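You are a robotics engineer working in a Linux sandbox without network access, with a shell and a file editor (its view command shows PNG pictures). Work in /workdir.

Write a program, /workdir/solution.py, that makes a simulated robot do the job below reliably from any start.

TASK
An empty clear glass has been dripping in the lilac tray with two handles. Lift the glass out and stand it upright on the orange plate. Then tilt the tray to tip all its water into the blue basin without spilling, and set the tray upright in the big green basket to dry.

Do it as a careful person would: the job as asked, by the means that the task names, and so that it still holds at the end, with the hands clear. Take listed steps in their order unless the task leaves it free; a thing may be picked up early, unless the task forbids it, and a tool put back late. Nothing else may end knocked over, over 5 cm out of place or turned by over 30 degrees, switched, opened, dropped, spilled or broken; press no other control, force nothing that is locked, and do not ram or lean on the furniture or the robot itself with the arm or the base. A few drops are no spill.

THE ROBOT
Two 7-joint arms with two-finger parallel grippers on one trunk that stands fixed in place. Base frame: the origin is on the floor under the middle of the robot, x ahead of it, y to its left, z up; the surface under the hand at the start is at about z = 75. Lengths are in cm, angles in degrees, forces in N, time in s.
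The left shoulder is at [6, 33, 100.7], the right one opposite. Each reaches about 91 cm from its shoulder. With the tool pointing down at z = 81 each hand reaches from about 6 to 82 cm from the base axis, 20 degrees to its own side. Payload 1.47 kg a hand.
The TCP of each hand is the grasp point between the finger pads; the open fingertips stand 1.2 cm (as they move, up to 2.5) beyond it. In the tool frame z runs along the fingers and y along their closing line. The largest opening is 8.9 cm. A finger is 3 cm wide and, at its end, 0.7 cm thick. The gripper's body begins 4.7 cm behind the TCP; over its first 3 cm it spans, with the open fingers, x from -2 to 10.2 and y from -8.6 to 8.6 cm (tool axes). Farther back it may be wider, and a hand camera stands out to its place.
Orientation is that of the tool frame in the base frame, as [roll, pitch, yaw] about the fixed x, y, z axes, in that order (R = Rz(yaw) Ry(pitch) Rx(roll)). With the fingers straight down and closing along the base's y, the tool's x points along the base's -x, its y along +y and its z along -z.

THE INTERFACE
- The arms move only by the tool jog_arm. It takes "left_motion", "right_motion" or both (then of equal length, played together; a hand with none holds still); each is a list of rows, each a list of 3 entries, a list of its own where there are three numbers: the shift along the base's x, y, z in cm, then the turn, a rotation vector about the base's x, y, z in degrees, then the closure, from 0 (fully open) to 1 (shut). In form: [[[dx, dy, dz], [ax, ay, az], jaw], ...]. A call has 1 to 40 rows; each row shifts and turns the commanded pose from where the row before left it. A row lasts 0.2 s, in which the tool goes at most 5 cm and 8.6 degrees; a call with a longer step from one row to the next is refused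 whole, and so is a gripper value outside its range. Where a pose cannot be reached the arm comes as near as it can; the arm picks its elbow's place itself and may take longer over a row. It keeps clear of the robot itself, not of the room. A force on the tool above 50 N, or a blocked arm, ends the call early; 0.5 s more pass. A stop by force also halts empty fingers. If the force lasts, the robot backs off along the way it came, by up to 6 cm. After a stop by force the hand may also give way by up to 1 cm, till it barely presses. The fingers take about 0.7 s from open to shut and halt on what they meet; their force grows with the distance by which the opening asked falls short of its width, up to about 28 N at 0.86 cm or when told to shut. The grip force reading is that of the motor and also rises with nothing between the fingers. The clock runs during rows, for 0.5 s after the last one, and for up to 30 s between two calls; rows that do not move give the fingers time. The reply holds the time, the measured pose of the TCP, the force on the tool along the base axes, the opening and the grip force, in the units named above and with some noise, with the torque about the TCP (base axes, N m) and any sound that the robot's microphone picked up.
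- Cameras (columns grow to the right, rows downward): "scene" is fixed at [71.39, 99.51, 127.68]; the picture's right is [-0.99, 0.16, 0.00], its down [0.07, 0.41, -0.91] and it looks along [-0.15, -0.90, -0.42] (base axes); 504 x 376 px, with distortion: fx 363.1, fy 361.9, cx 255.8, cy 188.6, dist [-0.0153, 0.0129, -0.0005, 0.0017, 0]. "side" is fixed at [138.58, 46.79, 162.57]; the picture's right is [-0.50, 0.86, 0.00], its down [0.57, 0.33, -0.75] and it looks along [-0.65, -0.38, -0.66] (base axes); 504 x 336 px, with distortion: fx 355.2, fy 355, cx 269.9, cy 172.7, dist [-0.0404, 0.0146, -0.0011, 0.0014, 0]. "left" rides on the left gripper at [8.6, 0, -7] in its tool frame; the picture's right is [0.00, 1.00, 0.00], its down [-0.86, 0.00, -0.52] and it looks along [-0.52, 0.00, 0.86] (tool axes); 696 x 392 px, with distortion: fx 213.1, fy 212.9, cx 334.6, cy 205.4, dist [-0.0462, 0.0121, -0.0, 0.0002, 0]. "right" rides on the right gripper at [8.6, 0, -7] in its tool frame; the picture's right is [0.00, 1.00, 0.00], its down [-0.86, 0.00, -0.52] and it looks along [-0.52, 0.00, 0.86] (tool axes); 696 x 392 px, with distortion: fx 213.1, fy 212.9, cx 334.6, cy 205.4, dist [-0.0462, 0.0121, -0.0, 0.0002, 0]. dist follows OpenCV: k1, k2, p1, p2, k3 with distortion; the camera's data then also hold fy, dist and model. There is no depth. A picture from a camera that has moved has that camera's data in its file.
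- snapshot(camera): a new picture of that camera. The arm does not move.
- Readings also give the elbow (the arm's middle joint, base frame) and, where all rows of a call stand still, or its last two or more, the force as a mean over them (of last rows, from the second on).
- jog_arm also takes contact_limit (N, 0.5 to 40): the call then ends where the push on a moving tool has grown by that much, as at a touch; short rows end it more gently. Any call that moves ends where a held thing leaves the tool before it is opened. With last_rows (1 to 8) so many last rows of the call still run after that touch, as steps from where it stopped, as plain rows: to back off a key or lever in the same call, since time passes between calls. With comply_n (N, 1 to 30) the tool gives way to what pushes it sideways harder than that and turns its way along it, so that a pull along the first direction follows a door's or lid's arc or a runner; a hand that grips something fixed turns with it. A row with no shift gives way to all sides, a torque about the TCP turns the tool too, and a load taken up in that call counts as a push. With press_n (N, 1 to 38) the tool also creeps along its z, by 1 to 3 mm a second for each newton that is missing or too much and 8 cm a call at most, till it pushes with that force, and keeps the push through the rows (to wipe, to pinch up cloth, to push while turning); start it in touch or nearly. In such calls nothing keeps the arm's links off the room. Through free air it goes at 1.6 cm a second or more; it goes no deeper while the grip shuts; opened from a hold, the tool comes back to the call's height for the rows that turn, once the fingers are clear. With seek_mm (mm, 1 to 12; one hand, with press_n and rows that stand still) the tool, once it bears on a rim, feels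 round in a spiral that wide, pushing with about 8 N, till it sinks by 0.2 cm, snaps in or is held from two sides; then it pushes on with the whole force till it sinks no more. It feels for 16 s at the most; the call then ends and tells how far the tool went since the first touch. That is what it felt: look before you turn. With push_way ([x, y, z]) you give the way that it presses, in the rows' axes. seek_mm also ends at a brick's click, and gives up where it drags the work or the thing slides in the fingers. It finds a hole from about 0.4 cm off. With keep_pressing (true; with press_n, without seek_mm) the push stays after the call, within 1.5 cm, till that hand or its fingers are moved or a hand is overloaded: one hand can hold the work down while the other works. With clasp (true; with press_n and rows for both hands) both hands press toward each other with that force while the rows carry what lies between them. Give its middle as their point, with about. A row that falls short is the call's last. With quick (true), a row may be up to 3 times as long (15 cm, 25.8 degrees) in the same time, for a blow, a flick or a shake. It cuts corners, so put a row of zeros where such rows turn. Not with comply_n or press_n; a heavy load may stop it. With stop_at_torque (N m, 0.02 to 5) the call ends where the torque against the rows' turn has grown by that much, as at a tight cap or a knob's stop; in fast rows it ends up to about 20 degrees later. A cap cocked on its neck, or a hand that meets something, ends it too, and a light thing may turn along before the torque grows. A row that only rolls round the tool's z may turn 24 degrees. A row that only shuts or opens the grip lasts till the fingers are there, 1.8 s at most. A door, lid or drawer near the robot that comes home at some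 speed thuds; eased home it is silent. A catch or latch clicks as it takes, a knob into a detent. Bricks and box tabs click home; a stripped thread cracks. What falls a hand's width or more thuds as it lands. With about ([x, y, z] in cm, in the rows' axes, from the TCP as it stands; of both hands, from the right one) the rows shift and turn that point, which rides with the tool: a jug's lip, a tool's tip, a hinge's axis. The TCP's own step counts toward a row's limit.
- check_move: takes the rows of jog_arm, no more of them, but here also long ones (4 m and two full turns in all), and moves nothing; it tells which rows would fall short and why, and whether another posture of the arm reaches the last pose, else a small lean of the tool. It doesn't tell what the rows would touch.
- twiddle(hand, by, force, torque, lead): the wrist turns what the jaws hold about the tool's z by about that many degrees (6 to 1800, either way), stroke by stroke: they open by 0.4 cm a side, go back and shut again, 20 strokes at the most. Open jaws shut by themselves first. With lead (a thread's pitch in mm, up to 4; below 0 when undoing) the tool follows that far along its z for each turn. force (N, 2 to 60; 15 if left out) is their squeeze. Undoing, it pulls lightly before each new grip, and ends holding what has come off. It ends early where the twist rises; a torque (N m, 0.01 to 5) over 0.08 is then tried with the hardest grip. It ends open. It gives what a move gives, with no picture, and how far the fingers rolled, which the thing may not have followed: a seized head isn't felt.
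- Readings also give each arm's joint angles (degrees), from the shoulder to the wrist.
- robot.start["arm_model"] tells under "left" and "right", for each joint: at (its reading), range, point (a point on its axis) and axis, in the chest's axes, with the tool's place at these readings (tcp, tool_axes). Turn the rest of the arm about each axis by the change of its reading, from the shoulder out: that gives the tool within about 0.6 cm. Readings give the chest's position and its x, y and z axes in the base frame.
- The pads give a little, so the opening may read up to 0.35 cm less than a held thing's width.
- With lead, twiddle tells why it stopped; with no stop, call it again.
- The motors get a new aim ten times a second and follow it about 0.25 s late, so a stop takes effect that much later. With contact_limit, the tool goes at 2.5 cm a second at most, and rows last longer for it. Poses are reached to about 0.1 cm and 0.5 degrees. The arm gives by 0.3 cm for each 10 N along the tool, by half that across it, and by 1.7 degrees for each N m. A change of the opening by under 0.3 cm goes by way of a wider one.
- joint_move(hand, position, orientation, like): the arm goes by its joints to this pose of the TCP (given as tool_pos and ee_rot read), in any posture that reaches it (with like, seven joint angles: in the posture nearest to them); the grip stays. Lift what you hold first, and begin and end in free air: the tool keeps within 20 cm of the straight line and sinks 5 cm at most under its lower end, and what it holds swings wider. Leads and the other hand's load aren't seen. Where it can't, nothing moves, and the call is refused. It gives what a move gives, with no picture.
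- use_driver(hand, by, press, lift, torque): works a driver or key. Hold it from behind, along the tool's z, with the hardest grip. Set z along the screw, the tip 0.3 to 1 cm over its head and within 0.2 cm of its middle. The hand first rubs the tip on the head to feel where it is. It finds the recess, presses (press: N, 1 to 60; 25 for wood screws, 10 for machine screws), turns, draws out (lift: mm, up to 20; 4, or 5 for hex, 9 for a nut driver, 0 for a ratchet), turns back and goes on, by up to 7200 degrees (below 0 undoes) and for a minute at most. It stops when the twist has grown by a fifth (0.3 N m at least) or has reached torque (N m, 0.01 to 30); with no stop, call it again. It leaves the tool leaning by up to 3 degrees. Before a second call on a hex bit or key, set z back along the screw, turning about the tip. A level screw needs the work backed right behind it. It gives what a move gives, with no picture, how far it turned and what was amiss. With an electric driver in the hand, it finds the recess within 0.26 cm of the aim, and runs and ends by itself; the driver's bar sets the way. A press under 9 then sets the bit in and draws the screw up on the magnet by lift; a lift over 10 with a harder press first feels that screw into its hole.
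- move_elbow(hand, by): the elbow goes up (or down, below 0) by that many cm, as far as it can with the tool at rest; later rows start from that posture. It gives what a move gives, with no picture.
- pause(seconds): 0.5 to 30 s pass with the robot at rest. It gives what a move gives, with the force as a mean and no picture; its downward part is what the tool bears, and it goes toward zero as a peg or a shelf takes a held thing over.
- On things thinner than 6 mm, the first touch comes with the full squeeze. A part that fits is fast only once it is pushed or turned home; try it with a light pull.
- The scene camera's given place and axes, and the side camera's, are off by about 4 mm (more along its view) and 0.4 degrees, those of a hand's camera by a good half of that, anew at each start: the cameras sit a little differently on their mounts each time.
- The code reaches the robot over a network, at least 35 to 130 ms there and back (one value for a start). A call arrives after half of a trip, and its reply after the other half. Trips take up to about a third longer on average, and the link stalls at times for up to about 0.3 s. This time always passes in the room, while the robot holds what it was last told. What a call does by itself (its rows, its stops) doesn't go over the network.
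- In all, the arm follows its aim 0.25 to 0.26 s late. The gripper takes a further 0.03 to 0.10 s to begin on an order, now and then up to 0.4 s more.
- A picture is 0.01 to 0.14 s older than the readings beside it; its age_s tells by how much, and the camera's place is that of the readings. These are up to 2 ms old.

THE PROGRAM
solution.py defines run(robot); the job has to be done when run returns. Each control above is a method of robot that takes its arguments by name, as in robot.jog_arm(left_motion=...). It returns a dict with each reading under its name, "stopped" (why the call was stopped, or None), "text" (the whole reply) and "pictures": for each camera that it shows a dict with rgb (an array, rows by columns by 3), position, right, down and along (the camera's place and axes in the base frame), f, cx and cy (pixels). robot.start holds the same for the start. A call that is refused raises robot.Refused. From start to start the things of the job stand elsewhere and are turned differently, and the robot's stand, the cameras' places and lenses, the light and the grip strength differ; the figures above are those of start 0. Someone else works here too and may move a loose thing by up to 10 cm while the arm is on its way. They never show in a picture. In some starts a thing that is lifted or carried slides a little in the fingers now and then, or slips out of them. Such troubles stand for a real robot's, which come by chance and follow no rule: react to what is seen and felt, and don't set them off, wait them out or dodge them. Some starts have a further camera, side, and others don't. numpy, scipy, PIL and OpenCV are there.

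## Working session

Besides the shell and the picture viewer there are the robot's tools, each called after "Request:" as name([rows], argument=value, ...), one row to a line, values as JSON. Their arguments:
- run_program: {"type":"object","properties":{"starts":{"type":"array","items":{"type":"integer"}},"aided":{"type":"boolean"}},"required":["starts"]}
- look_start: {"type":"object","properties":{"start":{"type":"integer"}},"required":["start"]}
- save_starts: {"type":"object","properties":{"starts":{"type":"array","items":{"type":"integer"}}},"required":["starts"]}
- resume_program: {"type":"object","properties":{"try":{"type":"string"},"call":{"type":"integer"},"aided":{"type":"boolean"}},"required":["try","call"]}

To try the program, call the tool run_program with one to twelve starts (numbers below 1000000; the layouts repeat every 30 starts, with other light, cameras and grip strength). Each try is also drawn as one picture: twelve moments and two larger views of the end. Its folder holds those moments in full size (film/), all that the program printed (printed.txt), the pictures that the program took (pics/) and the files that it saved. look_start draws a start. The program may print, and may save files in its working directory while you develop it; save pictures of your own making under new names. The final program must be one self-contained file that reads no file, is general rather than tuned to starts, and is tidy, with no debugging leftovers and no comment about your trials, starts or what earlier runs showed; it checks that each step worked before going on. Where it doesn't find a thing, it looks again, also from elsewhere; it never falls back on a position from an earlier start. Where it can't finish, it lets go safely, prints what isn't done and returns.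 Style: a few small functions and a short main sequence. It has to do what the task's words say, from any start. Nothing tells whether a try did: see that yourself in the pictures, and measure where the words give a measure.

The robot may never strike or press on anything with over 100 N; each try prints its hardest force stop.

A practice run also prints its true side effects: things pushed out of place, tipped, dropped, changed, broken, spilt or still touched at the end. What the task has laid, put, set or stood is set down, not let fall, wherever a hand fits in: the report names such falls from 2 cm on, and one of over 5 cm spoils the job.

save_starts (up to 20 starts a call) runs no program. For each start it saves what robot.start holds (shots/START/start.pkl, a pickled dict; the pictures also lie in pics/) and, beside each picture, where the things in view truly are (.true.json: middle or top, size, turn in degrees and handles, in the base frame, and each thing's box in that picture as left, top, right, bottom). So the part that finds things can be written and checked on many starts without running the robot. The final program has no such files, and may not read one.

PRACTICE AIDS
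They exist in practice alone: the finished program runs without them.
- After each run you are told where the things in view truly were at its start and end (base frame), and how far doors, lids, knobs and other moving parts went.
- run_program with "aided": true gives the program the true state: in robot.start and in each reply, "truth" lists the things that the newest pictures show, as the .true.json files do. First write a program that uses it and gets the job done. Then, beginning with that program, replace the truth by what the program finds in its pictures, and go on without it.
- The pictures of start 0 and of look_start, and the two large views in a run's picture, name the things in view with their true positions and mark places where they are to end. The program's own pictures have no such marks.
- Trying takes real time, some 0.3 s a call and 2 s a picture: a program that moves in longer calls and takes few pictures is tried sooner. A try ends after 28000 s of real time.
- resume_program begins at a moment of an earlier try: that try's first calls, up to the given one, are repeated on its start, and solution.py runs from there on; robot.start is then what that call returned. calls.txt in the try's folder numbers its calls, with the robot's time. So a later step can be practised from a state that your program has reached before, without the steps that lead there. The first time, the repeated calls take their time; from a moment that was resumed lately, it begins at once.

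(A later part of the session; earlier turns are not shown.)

```bash
cd /workdir; mkdir -p dev; cat > dev/common.py <<'E'
import json, pickle, glob, os, numpy as np
def truth(s):
    T={}
    for f in glob.glob(f'/workdir/shots/{s}/pics/*.true.json'):
        for t in json.load(open(f))['things']:
            T[t['name']]=t
    return T
def start(s):
    return pickle.load(open(f'/workdir/shots/{s}/start.pkl','rb'))
E
cd dev; python3 -c "
from common import *
for s in range(40):
    if not os.path.exists(f'/workdir/shots/{s}'): continue
    T=truth(s); d=start(s)
    print(s, list(d['pictures']), d['left_tool_pos'], d['right_tool_pos'], d['chest position'], d['pictures']['scene']['position'])
    for n,t in sorted(T.items()):
        print('    ',n,t.get('centre',t.get('top')),t['size'],t['yaw'],t.get('foot_top_z'), t.get('handles',''))
"
```

```text
0 ['scene', 'right', 'left', 'side'] [34.97, 17.62, 117.54] [35.69, -16.1, 117.19] [-0.0, 0.01, 100.71] [ 71.39  99.51 127.68]
     basket [93.5, 27.9, 75.7] [25.0, 39.0] 175.0 None 
     deep plate [65.0, -41.7, 76.5] [22.4, 22.4, 3.1] -38.0 [75.0, 78.1] 
     deep tray [55.0, -3.0, 78.1] [22.2, 24.2, 6.2] 0.0 [75.0, 81.1] 
     enamel mug [40.0, -36.5, 79.0] [11.8, 8.6, 8.0] -90.0 [75.0, 83.0] [[40.0, -42.2, 80.1]]
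     rinsing basin [52.7, 35.0, 80.3] [28.0, 28.0, 10.6] -89.0 [75.0, 85.6] 
     tumbler [55.0, -3.0, 80.0] [8.0, 7.8, 9.2] -90.0 [75.4, 84.6] 
1 ['scene', 'right', 'left', 'side'] [34.75, 18.02, 114.69] [37.52, -11.18, 120.73] [-0.0, 0.0, 100.7] [ 61.83 107.3  130.6 ]
     basket [90.0, 20.0, 75.7] [25.0, 39.0] 0.0 None 
     deep plate [64.9, -34.7, 76.5] [22.4, 22.4, 3.1] 168.0 [75.0, 78.1] 
     deep tray [60.0, -3.0, 78.1] [22.2, 24.2, 6.2] 0.0 [75.0, 81.1] 
     rinsing basin [49.3, 35.2, 80.3] [28.0, 28.0, 10.6] 48.0 [75.0, 85.6] 
     tumbler [60.0, -3.0, 80.0] [8.0, 7.8, 9.2] -90.0 [75.4, 84.6] 
2 ['scene', 'right', 'left', 'side'] [34.49, 18.55, 121.3] [38.13, -8.92, 117.92] [0.01, 0.0, 100.7] [ 30.72 108.4  129.05]
     basket [85.0, 25.0, 75.7] [25.0, 39.0] 0.0 None 
     deep plate [70.8, -37.4, 76.5] [22.4, 22.4, 3.1] -90.0 [75.0, 78.1] 
     deep tray [55.0, 2.0, 78.1] [22.2, 24.2, 6.2] 0.0 [75.0, 81.1] 
     rinsing basin [41.2, 40.8, 80.3] [28.0, 28.0, 10.6] -157.0 [75.0, 85.6] 
     tumbler [55.0, 2.0, 80.0] [8.0, 7.8, 9.2] -90.0 [75.4, 84.6] 
3 ['scene', 'right', 'left', 'side'] [33.52, 20.23, 119.12] [37.66, -10.66, 116.73] [0.0, 0.02, 100.72] [ 39.88 115.16 127.24]
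     basket [85.0, 30.0, 75.7] [25.0, 39.0] 0.0 None 
     deep plate [63.0, -33.3, 76.5] [22.4, 22.4, 3.1] 101.0 [75.0, 78.1] 
     deep tray [55.0, 7.0, 78.1] [22.2, 24.2, 6.2] 0.0 [75.0, 81.1] 
     enamel mug [40.0, -26.5, 79.0] [11.8, 8.6, 8.0] -90.0 [75.0, 83.0] [[40.0, -32.2, 80.1]]
     rinsing basin [41.0, 45.1, 80.3] [28.0, 28.0, 10.6] 157.0 [75.0, 85.6] 
     tumbler [55.0, 7.0, 80.0] [8.0, 7.8, 9.2] -90.0 [75.4, 84.6] 
4 ['scene', 'right', 'left', 'side'] [34.69, 18.14, 120.23] [37.1, -12.51, 117.27] [-0.0, 0.01, 100.71] [ 98.83 -95.38 125.1 ]
     basket [87.7, 37.5, 75.7] [25.0, 39.0] 180.0 None 
     deep plate [65.2, -37.0, 76.5] [22.4, 22.4, 3.1] 81.0 [75.0, 78.1] 
     deep tray [55.0, -3.0, 78.1] [22.2, 24.2, 6.2] 0.0 [75.0, 81.1] 
     rinsing basin [43.5, 35.8, 80.3] [28.0, 28.0, 10.6] 53.0 [75.0, 85.6] 
     tumbler [55.0, -3.0, 80.0] [8.0, 7.8, 9.2] -90.0 [75.4, 84.6] 
5 ['scene', 'right', 'left', 'side'] [35.26, 17.03, 119.44] [35.3, -16.92, 122.8] [0.0, -0.02, 100.71] [ 46.12  98.04 124.8 ]
     basket [85.0, 20.0, 75.7] [25.0, 39.0] 0.0 None 
     deep plate [63.7, -35.5, 76.5] [22.4, 22.4, 3.1] 166.0 [75.0, 78.1] 
     deep tray [55.0, -3.0, 78.1] [22.2, 24.2, 6.2] 0.0 [75.0, 81.1] 
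     rinsing basin [39.1, 31.3, 80.3] [28.0, 28.0, 10.6] -89.0 [75.0, 85.6] 
     tumbler [55.0, -3.0, 80.0] [8.0, 7.8, 9.2] -90.0 [75.4, 84.6] 
6 ['scene', 'right', 'left', 'side'] [34.64, 18.25, 116.0] [37.8, -10.29, 121.04] [0.03, 0.01, 100.69] [ 15.23  93.46 129.71]
     basket [88.1, 35.8, 75.7] [25.0, 39.0] 93.0 None 
     deep plate [57.3, -39.9, 76.5] [22.4, 22.4, 3.1] -179.0 [75.0, 78.1] 
     deep tray [55.0, -3.0, 78.1] [22.2, 24.2, 6.2] 0.0 [75.0, 81.1] 
     rinsing basin [40.5, 30.9, 80.3] [28.0, 28.0, 10.6] -107.0 [75.0, 85.6] 
     tumbler [55.0, -3.0, 80.0] [8.0, 7.8, 9.2] -90.0 [75.4, 84.6] 
7 ['scene', 'right', 'left', 'side'] [35.08, 17.39, 117.93] [35.93, -15.59, 120.31] [0.01, -0.0, 100.71] [  80.44 -134.29  132.23]
     basket [85.0, 20.0, 75.7] [25.0, 39.0] 0.0 None 
     deep plate [66.7, -34.4, 76.5] [22.4, 22.4, 3.1] -35.0 [75.0, 78.1] 
     deep tray [55.0, -3.0, 78.1] [22.2, 24.2, 6.2] 0.0 [75.0, 81.1] 
     rinsing basin [43.6, 39.6, 80.3] [28.0, 28.0, 10.6] 81.0 [75.0, 85.6] 
     tumbler [55.0, -3.0, 80.0] [8.0, 7.8, 9.2] -90.0 [75.4, 84.6] 
8 ['scene', 'right', 'left', 'side'] [34.33, 18.85, 116.05] [36.04, -15.36, 113.3] [-0.01, -0.02, 100.7] [ 94.32 102.08 134.14]
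     basket [92.4, 23.4, 75.7] [25.0, 39.0] 7.0 None 
     deep plate [63.2, -43.4, 76.5] [22.4, 22.4, 3.1] 99.0 [75.0, 78.1] 
     deep tray [55.0, -3.0, 78.1] [22.2, 24.2, 6.2] 0.0 [75.0, 81.1] 
     enamel mug [40.0, -36.5, 79.0] [11.8, 8.6, 8.0] -90.0 [75.0, 83.0] [[40.0, -42.2, 80.1]]
     rinsing basin [42.6, 33.8, 80.3] [28.0, 28.0, 10.6] 123.0 [75.0, 85.6] 
     tumbler [55.0, -3.0, 80.0] [8.0, 7.8, 9.2] -90.0 [75.4, 84.6] 
9 ['scene', 'right', 'left', 'side'] [32.82, 21.38, 118.67] [37.03, -12.72, 119.92] [0.01, -0.01, 100.7] [150.54 -27.06 138.47]
     basket [85.0, 25.0, 75.7] [25.0, 39.0] 0.0 None 
     deep plate [63.9, -30.0, 76.5] [22.4, 22.4, 3.1] -47.0 [75.0, 78.1] 
     deep tray [55.0, 2.0, 78.1] [22.2, 24.2, 6.2] 0.0 [75.0, 81.1] 
     rinsing basin [50.1, 35.4, 80.3] [28.0, 28.0, 10.6] -177.0 [75.0, 85.6] 
     tumbler [55.0, 2.0, 80.0] [8.0, 7.8, 9.2] -90.0 [75.4, 84.6] 
10 ['scene', 'right', 'left', 'side'] [35.04, 17.49, 118.28] [31.59, -5.41, 122.84] [0.02, -0.01, 100.72] [ 111.52 -117.18  154.16]
     basket [90.0, 30.0, 75.7] [25.0, 39.0] 0.0 None 
     deep plate [70.7, -34.9, 76.5] [22.4, 22.4, 3.1] 101.0 [75.0, 78.1] 
     deep tray [60.0, 7.0, 78.1] [22.2, 24.2, 6.2] 0.0 [75.0, 81.1] 
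     rinsing basin [51.2, 44.5, 80.3] [28.0, 28.0, 10.6] -3.0 [75.0, 85.6] 
     tumbler [60.0, 7.0, 80.0] [8.0, 7.8, 9.2] -90.0 [75.4, 84.6] 
11 ['scene', 'right', 'left', 'side'] [33.61, 20.11, 116.08] [36.92, -13.06, 118.39] [0.02, 0.0, 100.69] [130.02 -70.55 124.17]
     basket [85.0, 20.0, 75.7] [25.0, 39.0] 0.0 None 
     deep plate [66.3, -31.7, 76.5] [22.4, 22.4, 3.1] 15.0 [75.0, 78.1] 
     deep tray [55.0, -3.0, 78.1] [22.2, 24.2, 6.2] 0.0 [75.0, 81.1] 
     rinsing basin [43.4, 33.6, 80.3] [28.0, 28.0, 10.6] 150.0 [75.0, 85.6] 
     tumbler [55.0, -3.0, 80.0] [8.0, 7.8, 9.2] -90.0 [75.4, 84.6] 
12 ['scene', 'right', 'left', 'side'] [35.52, 16.47, 116.31] [37.62, -10.94, 118.45] [-0.01, -0.0, 100.7] [  84.61 -116.23  154.41]
     basket [85.0, 25.0, 75.7] [25.0, 39.0] 0.0 None 
     deep plate [61.1, -26.7, 76.5] [22.4, 22.4, 3.1] 83.0 [75.0, 78.1] 
     deep tray [55.0, 2.0, 78.1] [22.2, 24.2, 6.2] 0.0 [75.0, 81.1] 
     enamel mug [40.0, -31.5, 79.0] [11.8, 8.6, 8.0] -90.0 [75.0, 83.0] [[40.0, -37.2, 80.1]]
     rinsing basin [42.8, 36.0, 80.3] [28.0, 28.0, 10.6] -173.0 [75.0, 85.6] 
     tumbler [55.0, 2.0, 80.0] [8.0, 7.8, 9.2] -90.0 [75.4, 84.6] 
13 ['scene', 'right', 'left', 'side'] [34.22, 19.03, 122.58] [37.46, -11.42, 113.77] [-0.0, 0.02, 100.7] [ 43.79  97.27 137.99]
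     basket [85.0, 20.0, 75.7] [25.0, 39.0] 0.0 None 
     deep plate [61.3, -33.7, 76.5] [22.4, 22.4, 3.1] 104.0 [75.0, 78.1] 
     deep tray [55.0, -3.0, 78.1] [22.2, 24.2, 6.2] 0.0 [75.0, 81.1] 
     enamel mug [40.0, -36.5, 79.0] [11.8, 8.6, 8.0] -90.0 [75.0, 83.0] [[40.0, -42.2, 80.1]]
     rinsing basin [43.5, 36.5, 80.3] [28.0, 28.0, 10.6] 88.0 [75.0, 85.6] 
     tumbler [55.0, -3.0, 80.0] [8.0, 7.8, 9.2] -90.0 [75.4, 84.6] 
14 ['scene', 'right', 'left', 'side'] [35.01, 17.52, 118.56] [35.53, -16.48, 119.05] [-0.01, 0.0, 100.7] [ 30.92 104.14 132.95]
     basket [85.0, 20.0, 75.7] [25.0, 39.0] 0.0 None 
     deep plate [63.8, -41.7, 76.5] [22.4, 22.4, 3.1] -169.0 [75.0, 78.1] 
     deep tray [55.0, -3.0, 78.1] [22.2, 24.2, 6.2] 0.0 [75.0, 81.1] 
     rinsing basin [42.4, 37.6, 80.3] [28.0, 28.0, 10.6] 117.0 [75.0, 85.6] 
     tumbler [55.0, -3.0, 80.0] [8.0, 7.8, 9.2] -90.0 [75.4, 84.6] 
15 ['scene', 'right', 'left', 'side'] [34.61, 18.34, 116.55] [37.63, -10.78, 112.77] [0.0, 0.01, 100.7] [ 19.36  96.54 141.59]
     basket [90.2, 26.4, 75.7] [25.0, 39.0] -175.0 None 
     deep plate [62.7, -32.4, 76.5] [22.4, 22.4, 3.1] -57.0 [75.0, 78.1] 
     deep tray [55.0, -3.0, 78.1] [22.2, 24.2, 6.2] 0.0 [75.0, 81.1] 
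     enamel mug [40.0, -36.5, 79.0] [11.8, 8.6, 8.0] -90.0 [75.0, 83.0] [[40.0, -42.2, 80.1]]
     rinsing basin [47.6, 39.5, 80.3] [28.0, 28.0, 10.6] 114.0 [75.0, 85.6] 
     tumbler [55.0, -3.0, 80.0] [8.0, 7.8, 9.2] -90.0 [75.4, 84.6] 
16 ['scene', 'right', 'left', 'side'] [34.46, 18.6, 119.96] [37.19, -12.28, 121.62] [-0.01, 0.01, 100.71] [ 51.88 109.94 130.26]
     basket [90.0, 25.0, 75.7] [25.0, 39.0] 0.0 None 
     deep plate [63.8, -39.9, 76.5] [22.4, 22.4, 3.1] -176.0 [75.0, 78.1] 
     deep tray [60.0, 2.0, 78.1] [22.2, 24.2, 6.2] 0.0 [75.0, 81.1] 
     rinsing basin [47.4, 41.6, 80.3] [28.0, 28.0, 10.6] 108.0 [75.0, 85.6] 
     tumbler [60.0, 2.0, 80.0] [8.0, 7.8, 9.2] -90.0 [75.4, 84.6] 
17 ['scene', 'right', 'left', 'side'] [33.05, 20.98, 113.31] [37.99, -9.51, 119.24] [0.01, 0.03, 100.69] [ 36.57 -88.65 142.09]
     basket [80.5, 39.4, 75.7] [25.0, 39.0] -3.0 None 
     deep plate [60.5, -35.8, 76.5] [22.4, 22.4, 3.1] -178.0 [75.0, 78.1] 
     deep tray [55.0, -3.0, 78.1] [22.2, 24.2, 6.2] 0.0 [75.0, 81.1] 
     rinsing basin [41.0, 26.5, 80.3] [28.0, 28.0, 10.6] 1.0 [75.0, 85.6] 
     tumbler [55.0, -3.0, 80.0] [8.0, 7.8, 9.2] -90.0 [75.4, 84.6] 
18 ['scene', 'right', 'left', 'side'] [35.17, 17.19, 115.97] [36.72, -13.67, 118.59] [-0.01, -0.0, 100.7] [ 39.41 131.6  146.76]
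     basket [86.3, 25.7, 75.7] [25.0, 39.0] 180.0 None 
     deep plate [66.3, -37.8, 76.5] [22.4, 22.4, 3.1] -68.0 [75.0, 78.1] 
     deep tray [55.0, -3.0, 78.1] [22.2, 24.2, 6.2] 0.0 [75.0, 81.1] 
     rinsing basin [39.0, 34.8, 80.3] [28.0, 28.0, 10.6] 177.0 [75.0, 85.6] 
     tumbler [55.0, -3.0, 80.0] [8.0, 7.8, 9.2] -90.0 [75.4, 84.6] 
19 ['scene', 'right', 'left', 'side'] [31.82, 22.82, 123.55] [38.15, -8.85, 115.0] [0.0, -0.02, 100.69] [ 85.92 -91.99 117.61]
     basket [89.1, 32.8, 75.7] [25.0, 39.0] 7.0 None 
     deep plate [61.3, -22.7, 76.5] [22.4, 22.4, 3.1] -143.0 [75.0, 78.1] 
     deep tray [55.0, 7.0, 78.1] [22.2, 24.2, 6.2] 0.0 [75.0, 81.1] 
     enamel mug [40.0, -26.5, 79.0] [11.8, 8.6, 8.0] -90.0 [75.0, 83.0] [[40.0, -32.2, 80.1]]
     rinsing basin [43.2, 47.5, 80.3] [28.0, 28.0, 10.6] -110.0 [75.0, 85.6] 
     tumbler [55.0, 7.0, 80.0] [8.0, 7.8, 9.2] -90.0 [75.4, 84.6] 
20 ['scene', 'right', 'left', 'side'] [35.04, 17.49, 115.28] [36.65, -13.74, 115.81] [0.01, -0.01, 100.7] [  91.14 -101.24  122.55]
     basket [91.3, 32.5, 75.7] [25.0, 39.0] -6.0 None 
     deep plate [62.4, -39.7, 76.5] [22.4, 22.4, 3.1] -78.0 [75.0, 78.1] 
     deep tray [55.0, -3.0, 78.1] [22.2, 24.2, 6.2] 0.0 [75.0, 81.1] 
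     enamel mug [40.0, -36.5, 79.0] [11.8, 8.6, 8.0] -90.0 [75.0, 83.0] [[40.0, -42.2, 80.1]]
     rinsing basin [45.6, 30.4, 80.3] [28.0, 28.0, 10.6] -25.0 [75.0, 85.6] 
     tumbler [55.0, -3.0, 80.0] [8.0, 7.8, 9.2] -90.0 [75.4, 84.6] 
21 ['scene', 'right', 'left', 'side'] [35.64, 16.22, 114.69] [37.65, -10.71, 120.32] [0.0, 0.01, 100.71] [  28.19 -131.36  138.42]
     basket [93.9, 29.5, 75.7] [25.0, 39.0] 167.0 None 
     deep plate [68.1, -40.9, 76.5] [22.4, 22.4, 3.1] 4.0 [75.0, 78.1] 
     deep tray [55.0, 2.0, 78.1] [22.2, 24.2, 6.2] 0.0 [75.0, 81.1] 
     rinsing basin [48.2, 33.4, 80.3] [28.0, 28.0, 10.6] 175.0 [75.0, 85.6] 
     tumbler [55.0, 2.0, 80.0] [8.0, 7.8, 9.2] -90.0 [75.4, 84.6] 
22 ['scene', 'right', 'left', 'side'] [35.42, 16.7, 115.27] [36.3, -14.68, 114.65] [-0.0, -0.0, 100.72] [ 48.18 100.39 140.49]
     basket [90.0, 25.0, 75.7] [25.0, 39.0] 0.0 None 
     deep plate [70.2, -31.6, 76.5] [22.4, 22.4, 3.1] 45.0 [75.0, 78.1] 
     deep tray [60.0, 2.0, 78.1] [22.2, 24.2, 6.2] 0.0 [75.0, 81.1] 
     enamel mug [45.0, -31.5, 79.0] [11.8, 8.6, 8.0] -90.0 [75.0, 83.0] [[45.0, -37.2, 80.1]]
     rinsing basin [49.9, 35.1, 80.3] [28.0, 28.0, 10.6] 67.0 [75.0, 85.6] 
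     tumbler [60.0, 2.0, 80.0] [8.0, 7.8, 9.2] -90.0 [75.4, 84.6] 
23 ['scene', 'right', 'left', 'side'] [36.6, 13.9, 120.73] [37.74, -10.46, 115.84] [0.0, 0.01, 100.7] [  92.01 -102.34  121.61]
     basket [88.6, 29.1, 75.7] [25.0, 39.0] -176.0 None 
     deep plate [61.5, -40.3, 76.5] [22.4, 22.4, 3.1] 79.0 [75.0, 78.1] 
     deep tray [55.0, -3.0, 78.1] [22.2, 24.2, 6.2] 0.0 [75.0, 81.1] 
     rinsing basin [45.9, 35.7, 80.3] [28.0, 28.0, 10.6] -80.0 [75.0, 85.6] 
     tumbler [55.0, -3.0, 80.0] [8.0, 7.8, 9.2] -90.0 [75.4, 84.6] 
24 ['scene', 'right', 'left', 'side'] [35.03, 17.47, 113.08] [35.13, -17.31, 121.33] [0.02, -0.01, 100.7] [ 94.61 128.44 150.34]
     basket [89.3, 28.1, 75.7] [25.0, 39.0] 7.0 None 
     deep plate [69.7, -46.3, 76.5] [22.4, 22.4, 3.1] -175.0 [75.0, 78.1] 
     deep tray [55.0, -3.0, 78.1] [22.2, 24.2, 6.2] 0.0 [75.0, 81.1] 
     rinsing basin [42.5, 35.3, 80.3] [28.0, 28.0, 10.6] 174.0 [75.0, 85.6] 
     tumbler [55.0, -3.0, 80.0] [8.0, 7.8, 9.2] -90.0 [75.4, 84.6] 
25 ['scene', 'right', 'left', 'side'] [39.23, 24.56, 114.54] [38.51, -7.13, 117.14] [0.02, -0.01, 100.69] [ 42.4  -99.82 122.93]
     basket [91.5, 33.0, 75.7] [25.0, 39.0] -11.0 None 
     deep plate [60.7, -35.0, 76.5] [22.4, 22.4, 3.1] 179.0 [75.0, 78.1] 
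     deep tray [55.0, 7.0, 78.1] [22.2, 24.2, 6.2] 0.0 [75.0, 81.1] 
     enamel mug [40.0, -26.5, 79.0] [11.8, 8.6, 8.0] -90.0 [75.0, 83.0] [[40.0, -32.2, 80.1]]
     rinsing basin [41.6, 44.9, 80.3] [28.0, 28.0, 10.6] 83.0 [75.0, 85.6] 
     tumbler [55.0, 7.0, 80.0] [8.0, 7.8, 9.2] -90.0 [75.4, 84.6] 
26 ['scene', 'right', 'left', 'side'] [34.06, 19.32, 120.72] [37.94, -9.72, 118.44] [-0.0, 0.0, 100.69] [ 14.45  96.33 129.63]
     basket [85.0, 25.0, 75.7] [25.0, 39.0] 0.0 None 
     deep plate [57.1, -39.5, 76.5] [22.4, 22.4, 3.1] 179.0 [75.0, 78.1] 
     deep tray [55.0, 2.0, 78.1] [22.2, 24.2, 6.2] 0.0 [75.0, 81.1] 
     rinsing basin [44.5, 41.1, 80.3] [28.0, 28.0, 10.6] -5.0 [75.0, 85.6] 
     tumbler [55.0, 2.0, 80.0] [8.0, 7.8, 9.2] -90.0 [75.4, 84.6] 
27 ['scene', 'right', 'left', 'side'] [32.87, 21.32, 123.01] [37.78, -10.26, 114.17] [-0.01, 0.01, 100.69] [ 94.96 107.06 139.41]
     basket [91.3, 36.7, 75.7] [25.0, 39.0] -94.0 None 
     deep plate [64.5, -27.3, 76.5] [22.4, 22.4, 3.1] 138.0 [75.0, 78.1] 
     deep tray [55.0, 2.0, 78.1] [22.2, 24.2, 6.2] 0.0 [75.0, 81.1] 
     enamel mug [40.0, -31.5, 79.0] [11.8, 8.6, 8.0] -90.0 [75.0, 83.0] [[40.0, -37.2, 80.1]]
     rinsing basin [40.4, 41.2, 80.3] [28.0, 28.0, 10.6] 15.0 [75.0, 85.6] 
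     tumbler [55.0, 2.0, 80.0] [8.0, 7.8, 9.2] -90.0 [75.4, 84.6] 
28 ['scene', 'right', 'left', 'side'] [33.41, 20.41, 116.56] [38.26, -8.33, 115.97] [0.01, 0.0, 100.71] [ 34.1  -87.74 144.35]
     basket [94.7, 38.1, 75.7] [25.0, 39.0] 163.0 None 
     deep plate [64.4, -33.4, 76.5] [22.4, 22.4, 3.1] 101.0 [75.0, 78.1] 
     deep tray [55.0, 7.0, 78.1] [22.2, 24.2, 6.2] 0.0 [75.0, 81.1] 
     enamel mug [40.0, -26.5, 79.0] [11.8, 8.6, 8.0] -90.0 [75.0, 83.0] [[40.0, -32.2, 80.1]]
     rinsing basin [50.9, 48.8, 80.3] [28.0, 28.0, 10.6] 100.0 [75.0, 85.6] 
     tumbler [55.0, 7.0, 80.0] [8.0, 7.8, 9.2] -90.0 [75.4, 84.6] 
29 ['scene', 'right', 'left', 'side'] [34.24, 19.01, 121.73] [37.51, -11.19, 118.82] [0.0, -0.0, 100.69] [ 70.52 -87.87 142.97]
     basket [90.0, 30.0, 75.7] [25.0, 39.0] 0.0 None 
     deep plate [72.4, -25.0, 76.5] [22.4, 22.4, 3.1] 64.0 [75.0, 78.1] 
     deep tray [60.0, 7.0, 78.1] [22.2, 24.2, 6.2] 0.0 [75.0, 81.1] 
     enamel mug [45.0, -26.5, 79.0] [11.8, 8.6, 8.0] -90.0 [75.0, 83.0] [[45.0, -32.2, 80.1]]
     rinsing basin [48.5, 44.9, 80.3] [28.0, 28.0, 10.6] -50.0 [75.0, 85.6] 
     tumbler [60.0, 7.0, 80.0] [8.0, 7.8, 9.2] -90.0 [75.4, 84.6] 
30 ['scene', 'right', 'left', 'side'] [34.98, 17.59, 121.6] [36.41, -14.41, 113.09] [-0.01, -0.01, 100.69] [ 95.31  96.12 126.61]
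     basket [93.5, 27.9, 75.7] [25.0, 39.0] 175.0 None 
     deep plate [65.0, -41.7, 76.5] [22.4, 22.4, 3.1] -38.0 [75.0, 78.1] 
     deep tray [55.0, -3.0, 78.1] [22.2, 24.2, 6.2] 0.0 [75.0, 81.1] 
     enamel mug [40.0, -36.5, 79.0] [11.8, 8.6, 8.0] -90.0 [75.0, 83.0] [[40.0, -42.2, 80.1]]
     rinsing basin [52.7, 35.0, 80.3] [28.0, 28.0, 10.6] -89.0 [75.0, 85.6] 
     tumbler [55.0, -3.0, 80.0] [8.0, 7.8, 9.2] -90.0 [75.4, 84.6] 
31 ['scene', 'right', 'left', 'side'] [35.11, 17.37, 122.87] [37.34, -11.73, 117.43] [0.01, 0.0, 100.7] [124.59 -81.2  128.08]
     basket [90.0, 20.0, 75.7] [25.0, 39.0] 0.0 None 
     deep plate [64.9, -34.7, 76.5] [22.4, 22.4, 3.1] 168.0 [75.0, 78.1] 
     deep tray [60.0, -3.0, 78.1] [22.2, 24.2, 6.2] 0.0 [75.0, 81.1] 
     rinsing basin [49.3, 35.2, 80.3] [28.0, 28.0, 10.6] 49.0 [75.0, 85.6] 
     tumbler [60.0, -3.0, 80.0] [8.0, 7.8, 9.2] -90.0 [75.4, 84.6] 
32 ['scene', 'right', 'left', 'side'] [35.16, 17.25, 115.27] [38.06, -9.24, 122.79] [0.02, 0.01, 100.71] [ 44.6  110.94 129.11]
     basket [85.0, 25.0, 75.7] [25.0, 39.0] 0.0 None 
     deep plate [70.8, -37.4, 76.5] [22.4, 22.4, 3.1] -90.0 [75.0, 78.1] 
     deep tray [55.0, 2.0, 78.1] [22.2, 24.2, 6.2] 0.0 [75.0, 81.1] 
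     rinsing basin [41.2, 40.8, 80.3] [28.0, 28.0, 10.6] -157.0 [75.0, 85.6] 
     tumbler [55.0, 2.0, 80.0] [8.0, 7.8, 9.2] -90.0 [75.4, 84.6] 
33 ['scene', 'right', 'left', 'side'] [39.7, 23.83, 120.29] [38.56, -6.9, 118.96] [0.01, -0.0, 100.7] [ 26.06 107.32 141.14]
     basket [85.0, 30.0, 75.7] [25.0, 39.0] 0.0 None 
     deep plate [63.0, -33.3, 76.5] [22.4, 22.4, 3.1] 101.0 [75.0, 78.1] 
     deep tray [55.0, 7.0, 78.1] [22.2, 24.2, 6.2] 0.0 [75.0, 81.1] 
     enamel mug [40.0, -26.5, 79.0] [11.8, 8.6, 8.0] -90.0 [75.0, 83.0] [[40.0, -32.2, 80.1]]
     rinsing basin [41.0, 45.1, 80.3] [28.0, 28.0, 10.6] 157.0 [75.0, 85.6] 
     tumbler [55.0, 7.0, 80.0] [8.0, 7.8, 9.2] -90.0 [75.4, 84.6] 
34 ['scene', 'right', 'left', 'side'] [35.13, 17.3, 117.61] [36.36, -14.55, 114.63] [0.0, 0.0, 100.69] [116.82  92.   129.58]
     basket [87.7, 37.5, 75.7] [25.0, 39.0] 180.0 None 
     deep plate [65.2, -37.0, 76.5] [22.4, 22.4, 3.1] 81.0 [75.0, 78.1] 
     deep tray [55.0, -3.0, 78.1] [22.2, 24.2, 6.2] 0.0 [75.0, 81.1] 
     enamel mug [40.0, -36.5, 79.0] [11.8, 8.6, 8.0] -90.0 [75.0, 83.0] [[40.0, -42.2, 80.1]]
     rinsing basin [43.5, 35.8, 80.3] [28.0, 28.0, 10.6] 53.0 [75.0, 85.6] 
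     tumbler [55.0, -3.0, 80.0] [8.0, 7.8, 9.2] -90.0 [75.4, 84.6] 
35 ['scene', 'right', 'left', 'side'] [35.61, 16.29, 113.8] [35.46, -16.64, 116.06] [-0.0, 0.02, 100.71] [ 38.99  92.56 138.65]
     basket [85.0, 20.0, 75.7] [25.0, 39.0] 0.0 None 
     deep plate [63.7, -35.5, 76.5] [22.4, 22.4, 3.1] 166.0 [75.0, 78.1] 
     deep tray [55.0, -3.0, 78.1] [22.2, 24.2, 6.2] 0.0 [75.0, 81.1] 
     enamel mug [40.0, -36.5, 79.0] [11.8, 8.6, 8.0] -90.0 [75.0, 83.0] [[40.0, -42.2, 80.1]]
     rinsing basin [39.1, 31.3, 80.3] [28.0, 28.0, 10.6] -89.0 [75.0, 85.6] 
     tumbler [55.0, -3.0, 80.0] [8.0, 7.8, 9.2] -90.0 [75.4, 84.6] 
36 ['scene', 'right', 'left', 'side'] [35.38, 16.75, 122.68] [37.89, -9.85, 120.04] [-0.01, 0.0, 100.7] [ 50.63 100.45 139.5 ]
     basket [88.1, 35.8, 75.7] [25.0, 39.0] 92.0 None 
     deep plate [57.3, -39.9, 76.5] [22.4, 22.4, 3.1] -179.0 [75.0, 78.1] 
     deep tray [55.0, -3.0, 78.1] [22.2, 24.2, 6.2] 0.0 [75.0, 81.1] 
     rinsing basin [40.5, 30.9, 80.3] [28.0, 28.0, 10.6] -107.0 [75.0, 85.6] 
     tumbler [55.0, -3.0, 80.0] [8.0, 7.8, 9.2] -90.0 [75.4, 84.6] 
37 ['scene', 'right', 'left', 'side'] [35.74, 16.04, 117.8] [37.56, -11.02, 115.6] [-0.0, 0.01, 100.72] [118.99 -80.58 130.26]
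     basket [85.0, 20.0, 75.7] [25.0, 39.0] 0.0 None 
     deep plate [66.7, -34.4, 76.5] [22.4, 22.4, 3.1] -35.0 [75.0, 78.1] 
     deep tray [55.0, -3.0, 78.1] [22.2, 24.2, 6.2] 0.0 [75.0, 81.1] 
     enamel mug [40.0, -36.5, 79.0] [11.8, 8.6, 8.0] -90.0 [75.0, 83.0] [[40.0, -42.2, 80.1]]
     rinsing basin [43.6, 39.6, 80.3] [28.0, 28.0, 10.6] 81.0 [75.0, 85.6] 
     tumbler [55.0, -3.0, 80.0] [8.0, 7.8, 9.2] -90.0 [75.4, 84.6] 
38 ['scene', 'right', 'left', 'side'] [35.23, 17.1, 117.45] [36.04, -15.3, 123.21] [-0.0, -0.01, 100.69] [128.72 -87.71 133.02]
     basket [92.4, 23.4, 75.7] [25.0, 39.0] 7.0 None 
     deep plate [63.2, -43.4, 76.5] [22.4, 22.4, 3.1] 99.0 [75.0, 78.1] 
     deep tray [55.0, -3.0, 78.1] [22.2, 24.2, 6.2] 0.0 [75.0, 81.1] 
     rinsing basin [42.6, 33.8, 80.3] [28.0, 28.0, 10.6] 123.0 [75.0, 85.6] 
     tumbler [55.0, -3.0, 80.0] [8.0, 7.8, 9.2] -90.0 [75.4, 84.6] 
39 ['scene', 'right', 'left', 'side'] [33.35, 20.53, 118.37] [36.61, -13.9, 115.13] [-0.0, -0.01, 100.69] [146.26 -43.63 131.28]
     basket [85.0, 25.0, 75.7] [25.0, 39.0] 0.0 None 
     deep plate [63.9, -30.0, 76.5] [22.4, 22.4, 3.1] -47.0 [75.0, 78.1] 
     deep tray [55.0, 2.0, 78.1] [22.2, 24.2, 6.2] 0.0 [75.0, 81.1] 
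     enamel mug [40.0, -31.5, 79.0] [11.8, 8.6, 8.0] -90.0 [75.0, 83.0] [[40.0, -37.2, 80.1]]
     rinsing basin [50.1, 35.4, 80.3] [28.0, 28.0, 10.6] -177.0 [75.0, 85.6] 
     tumbler [55.0, 2.0, 80.0] [8.0, 7.8, 9.2] -90.0 [75.4, 84.6] 
```

```bash
cd /workdir/dev; mkdir -p v; cat > mont.py <<'E'
import cv2, numpy as np
def mont(ims, cols, path, labels=None, rgb=True):
    h=max(i.shape[0] for i in ims); w=max(i.shape[1] for i in ims)
    rows=(len(ims)+cols-1)//cols
    M=np.zeros((rows*h,cols*w,3),np.uint8)
    for k,i in enumerate(ims):
        if i.ndim==2: i=np.dstack([i]*3)
        i=np.ascontiguousarray(i[...,::-1] if rgb else i).copy()
        if labels: cv2.putText(i,str(labels[k]),(4,16),0,0.55,(0,0,255),2)
        M[k//cols*h:k//cols*h+i.shape[0],k%cols*w:k%cols*w+i.shape[1]]=i
    cv2.imwrite(path,M)
E
python3 -c "
from common import *; from mont import *
mont([start(s)['pictures']['left']['rgb'] for s in range(1,10)],3,'v/m1.png',list(range(1,10)))
ims=[]
for s,c in [(0,'side'),(0,'scene'),(9,'scene'),(1,'side')]:
    t=[t for t in json.load(open(f'/workdir/shots/{s}/pics/000_{c}.true.json'))['things'] if t['name']=='deep tray'][0]
    b=t['box']; cx=(b[0]+b[2])//2; cy=(b[1]+b[3])//2
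    ims.append(cv2.resize(start(s)['pictures'][c]['rgb'][cy-45:cy+45,cx-60:cx+60],None,fx=6,fy=6,interpolation=cv2.INTER_CUBIC))
mont(ims,2,'v/m2.png')
"
```

```text
(no output)
```

View /workdir/dev/v/m1.png

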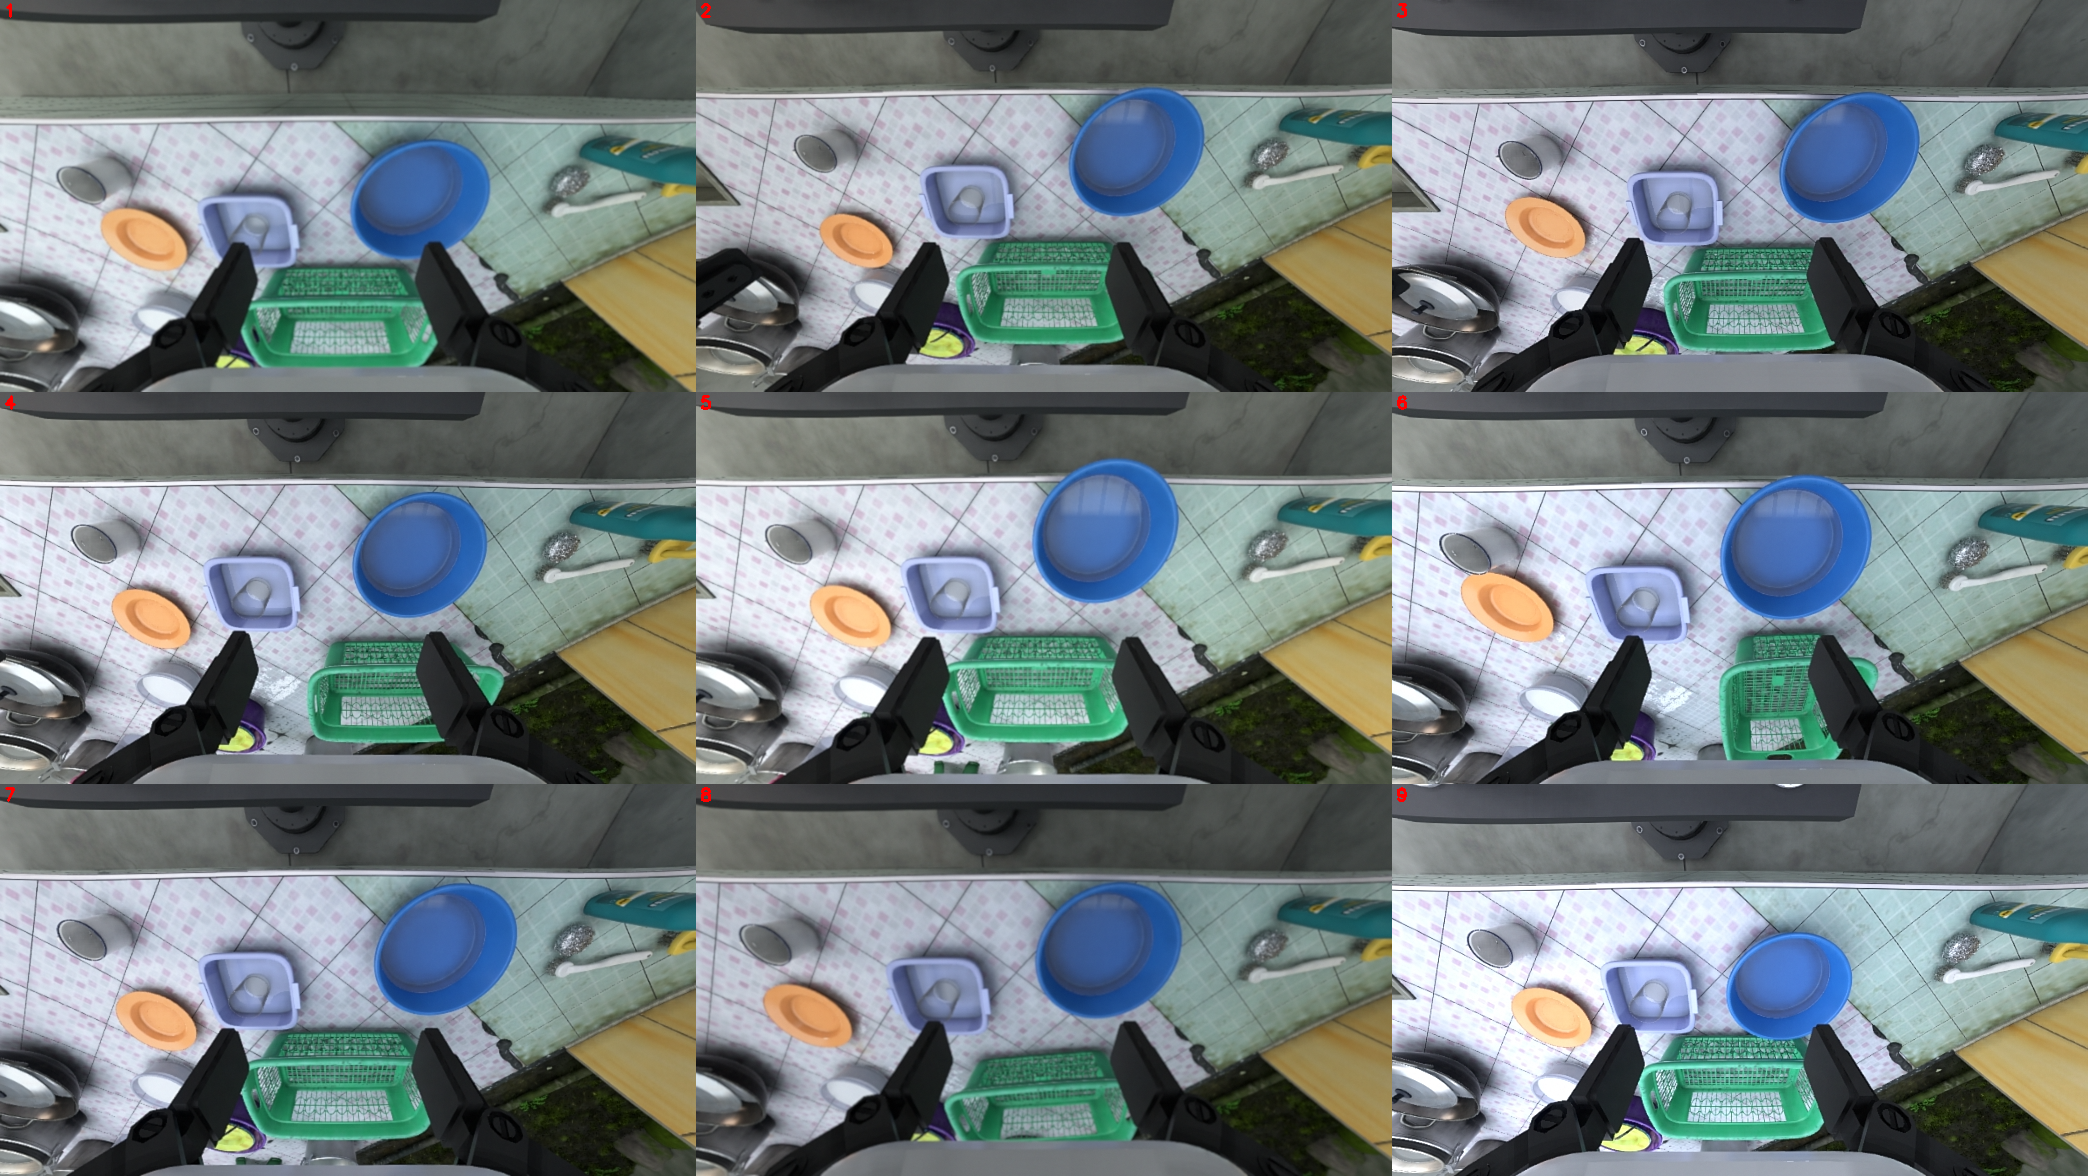

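View /workdir/dev/v/m2.png

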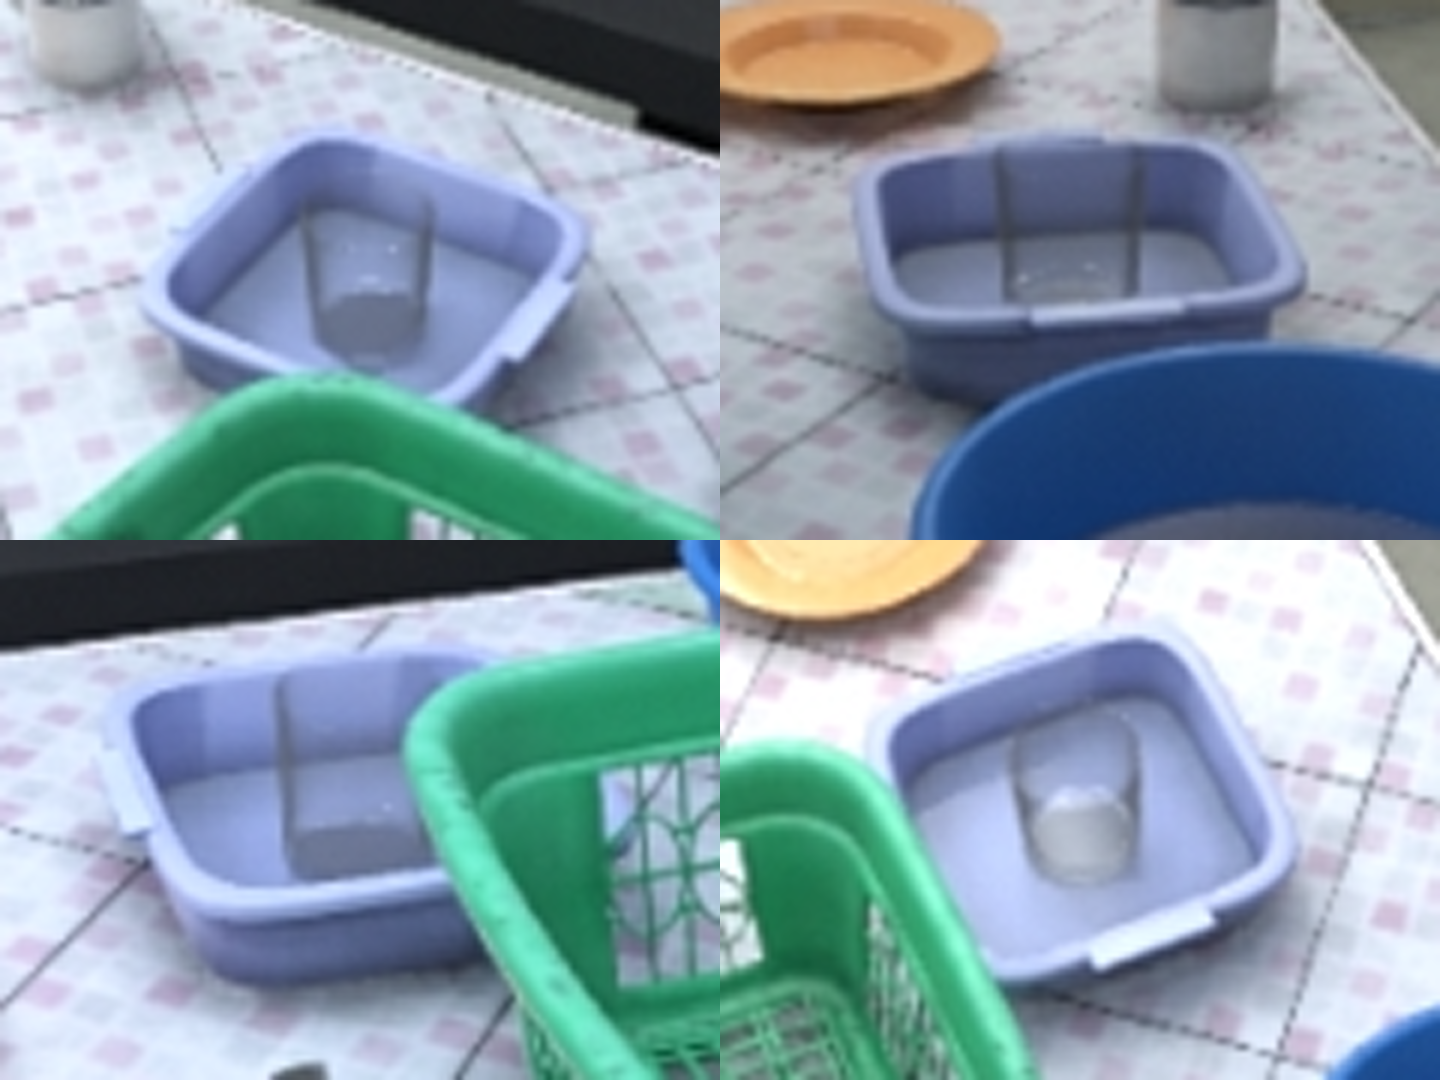

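```bash
cd /workdir; cat > dev/base.py <<'E'
import numpy as np, pickle
from scipy.spatial.transform import Rotation as Rot
DOWN = np.diag([-1.0, 1.0, -1.0])
def Rz(a): return Rot.from_euler('z', a, degrees=True).as_matrix()
def Ry(a): return Rot.from_euler('y', a, degrees=True).as_matrix()
def Rx(a): return Rot.from_euler('x', a, degrees=True).as_matrix()
class Arm:
    def __init__(s, robot, side):
        s.r, s.side, s.jaw = robot, side, 0.0
        s.last = robot.start
    def pose(s):
        return np.array(s.last[s.side+'_tool_pos'], float), Rot.from_euler('xyz', s.last[s.side+'_ee_rot'], degrees=True).as_matrix()
    def rows(s, p, R, step=4.0, turn=8.0, frm=None):
        p0, R0 = frm or s.pose()
        R = R0 if R is None else R
        d = np.array(p, float)-p0; w = Rot.from_matrix(R@R0.T).as_rotvec(degrees=True)
        n = max(1, int(np.ceil(max(np.linalg.norm(d)/step, np.linalg.norm(w)/turn))))
        return [[(d/n).tolist(), (w/n).tolist(), s.jaw]]*n
    def jog(s, rows, **k):
        for i in range(0, len(rows), 40):
            s.last = s.r.jog_arm(**{s.side+'_motion': rows[i:i+40]}, **k)
            if s.last['stopped']:
                print('STOP', s.last['stopped']); break
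        return s.last
    def go(s, p, R=None, step=4.0, turn=8.0, **k):
        s.jog(s.rows(p, R, step, turn), **k)
        q, Q = s.pose()
        print(s.side, 'to', np.round(p,1), 'at', q, s.last[s.side+'_ee_rot'], 'F', s.last[s.side+'_ft_force'], 'M', s.last[s.side+'_moment'], 'w', s.last[s.side+'_grip_width'], 'q', s.last[s.side+'_joint angles'])
    def grip(s, jaw):
        s.jaw = jaw
        s.jog([[[0,0,0],[0,0,0],jaw]])
        print('grip', s.last[s.side+'_grip_width'], s.last[s.side+'_finger_force'], s.last[s.side+'_ft_force'], s.last[s.side+'_moment'])
    def snap(s, cam=None):
        return s.r.snapshot(camera=cam or s.side)
    def weigh(s, t=2):
        r = s.r.pause(seconds=t); s.last = r
        print('weigh', r[s.side+'_ft_force'], r[s.side+'_moment'], r[s.side+'_grip_width'], r[s.side+'_finger_force'])
E
cat dev/base.py > solution.py; cat >> solution.py <<'E'
def run(robot):
    L, R = Arm(robot,'left'), Arm(robot,'right')
    R.go([40,-35,115], DOWN); print(R.last['text']); print(R.last.keys(), list(R.last['pictures']))
    L.go([55,-3,105], DOWN); x=L.snap(); print(x['text'], x.keys())
    L.go([55,-3,92], DOWN); L.snap()
    L.go([55,-3,92], Ry(25)@DOWN); L.snap()
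    L.go([55,-3,92], Rz(-90)@DOWN); L.snap()
    L.go([55,7,87], Rz(-90)@DOWN); L.snap()
    L.go([55,9,87], Rz(-90)@Ry(-35)@DOWN); L.snap()
    L.go([55,9,95], DOWN)
    L.go([55,8,86], DOWN); L.snap()
    L.go([43,8,86], DOWN); L.snap()
    L.go([40,8,80], Ry(-35)@DOWN); L.snap()
    L.go([45,8,100], DOWN)
    L.go([55,35,105], DOWN); L.snap()
    L.go([70,30,115], DOWN); L.snap()
    L.go([76,30,110], Ry(-10)@DOWN); L.snap()
    L.go([70,10,110], DOWN); L.snap()
    L.go([60,45,110], DOWN); L.snap()
    R.go([60,-40,100], DOWN); R.snap()
E
```

```text
(no output)
```

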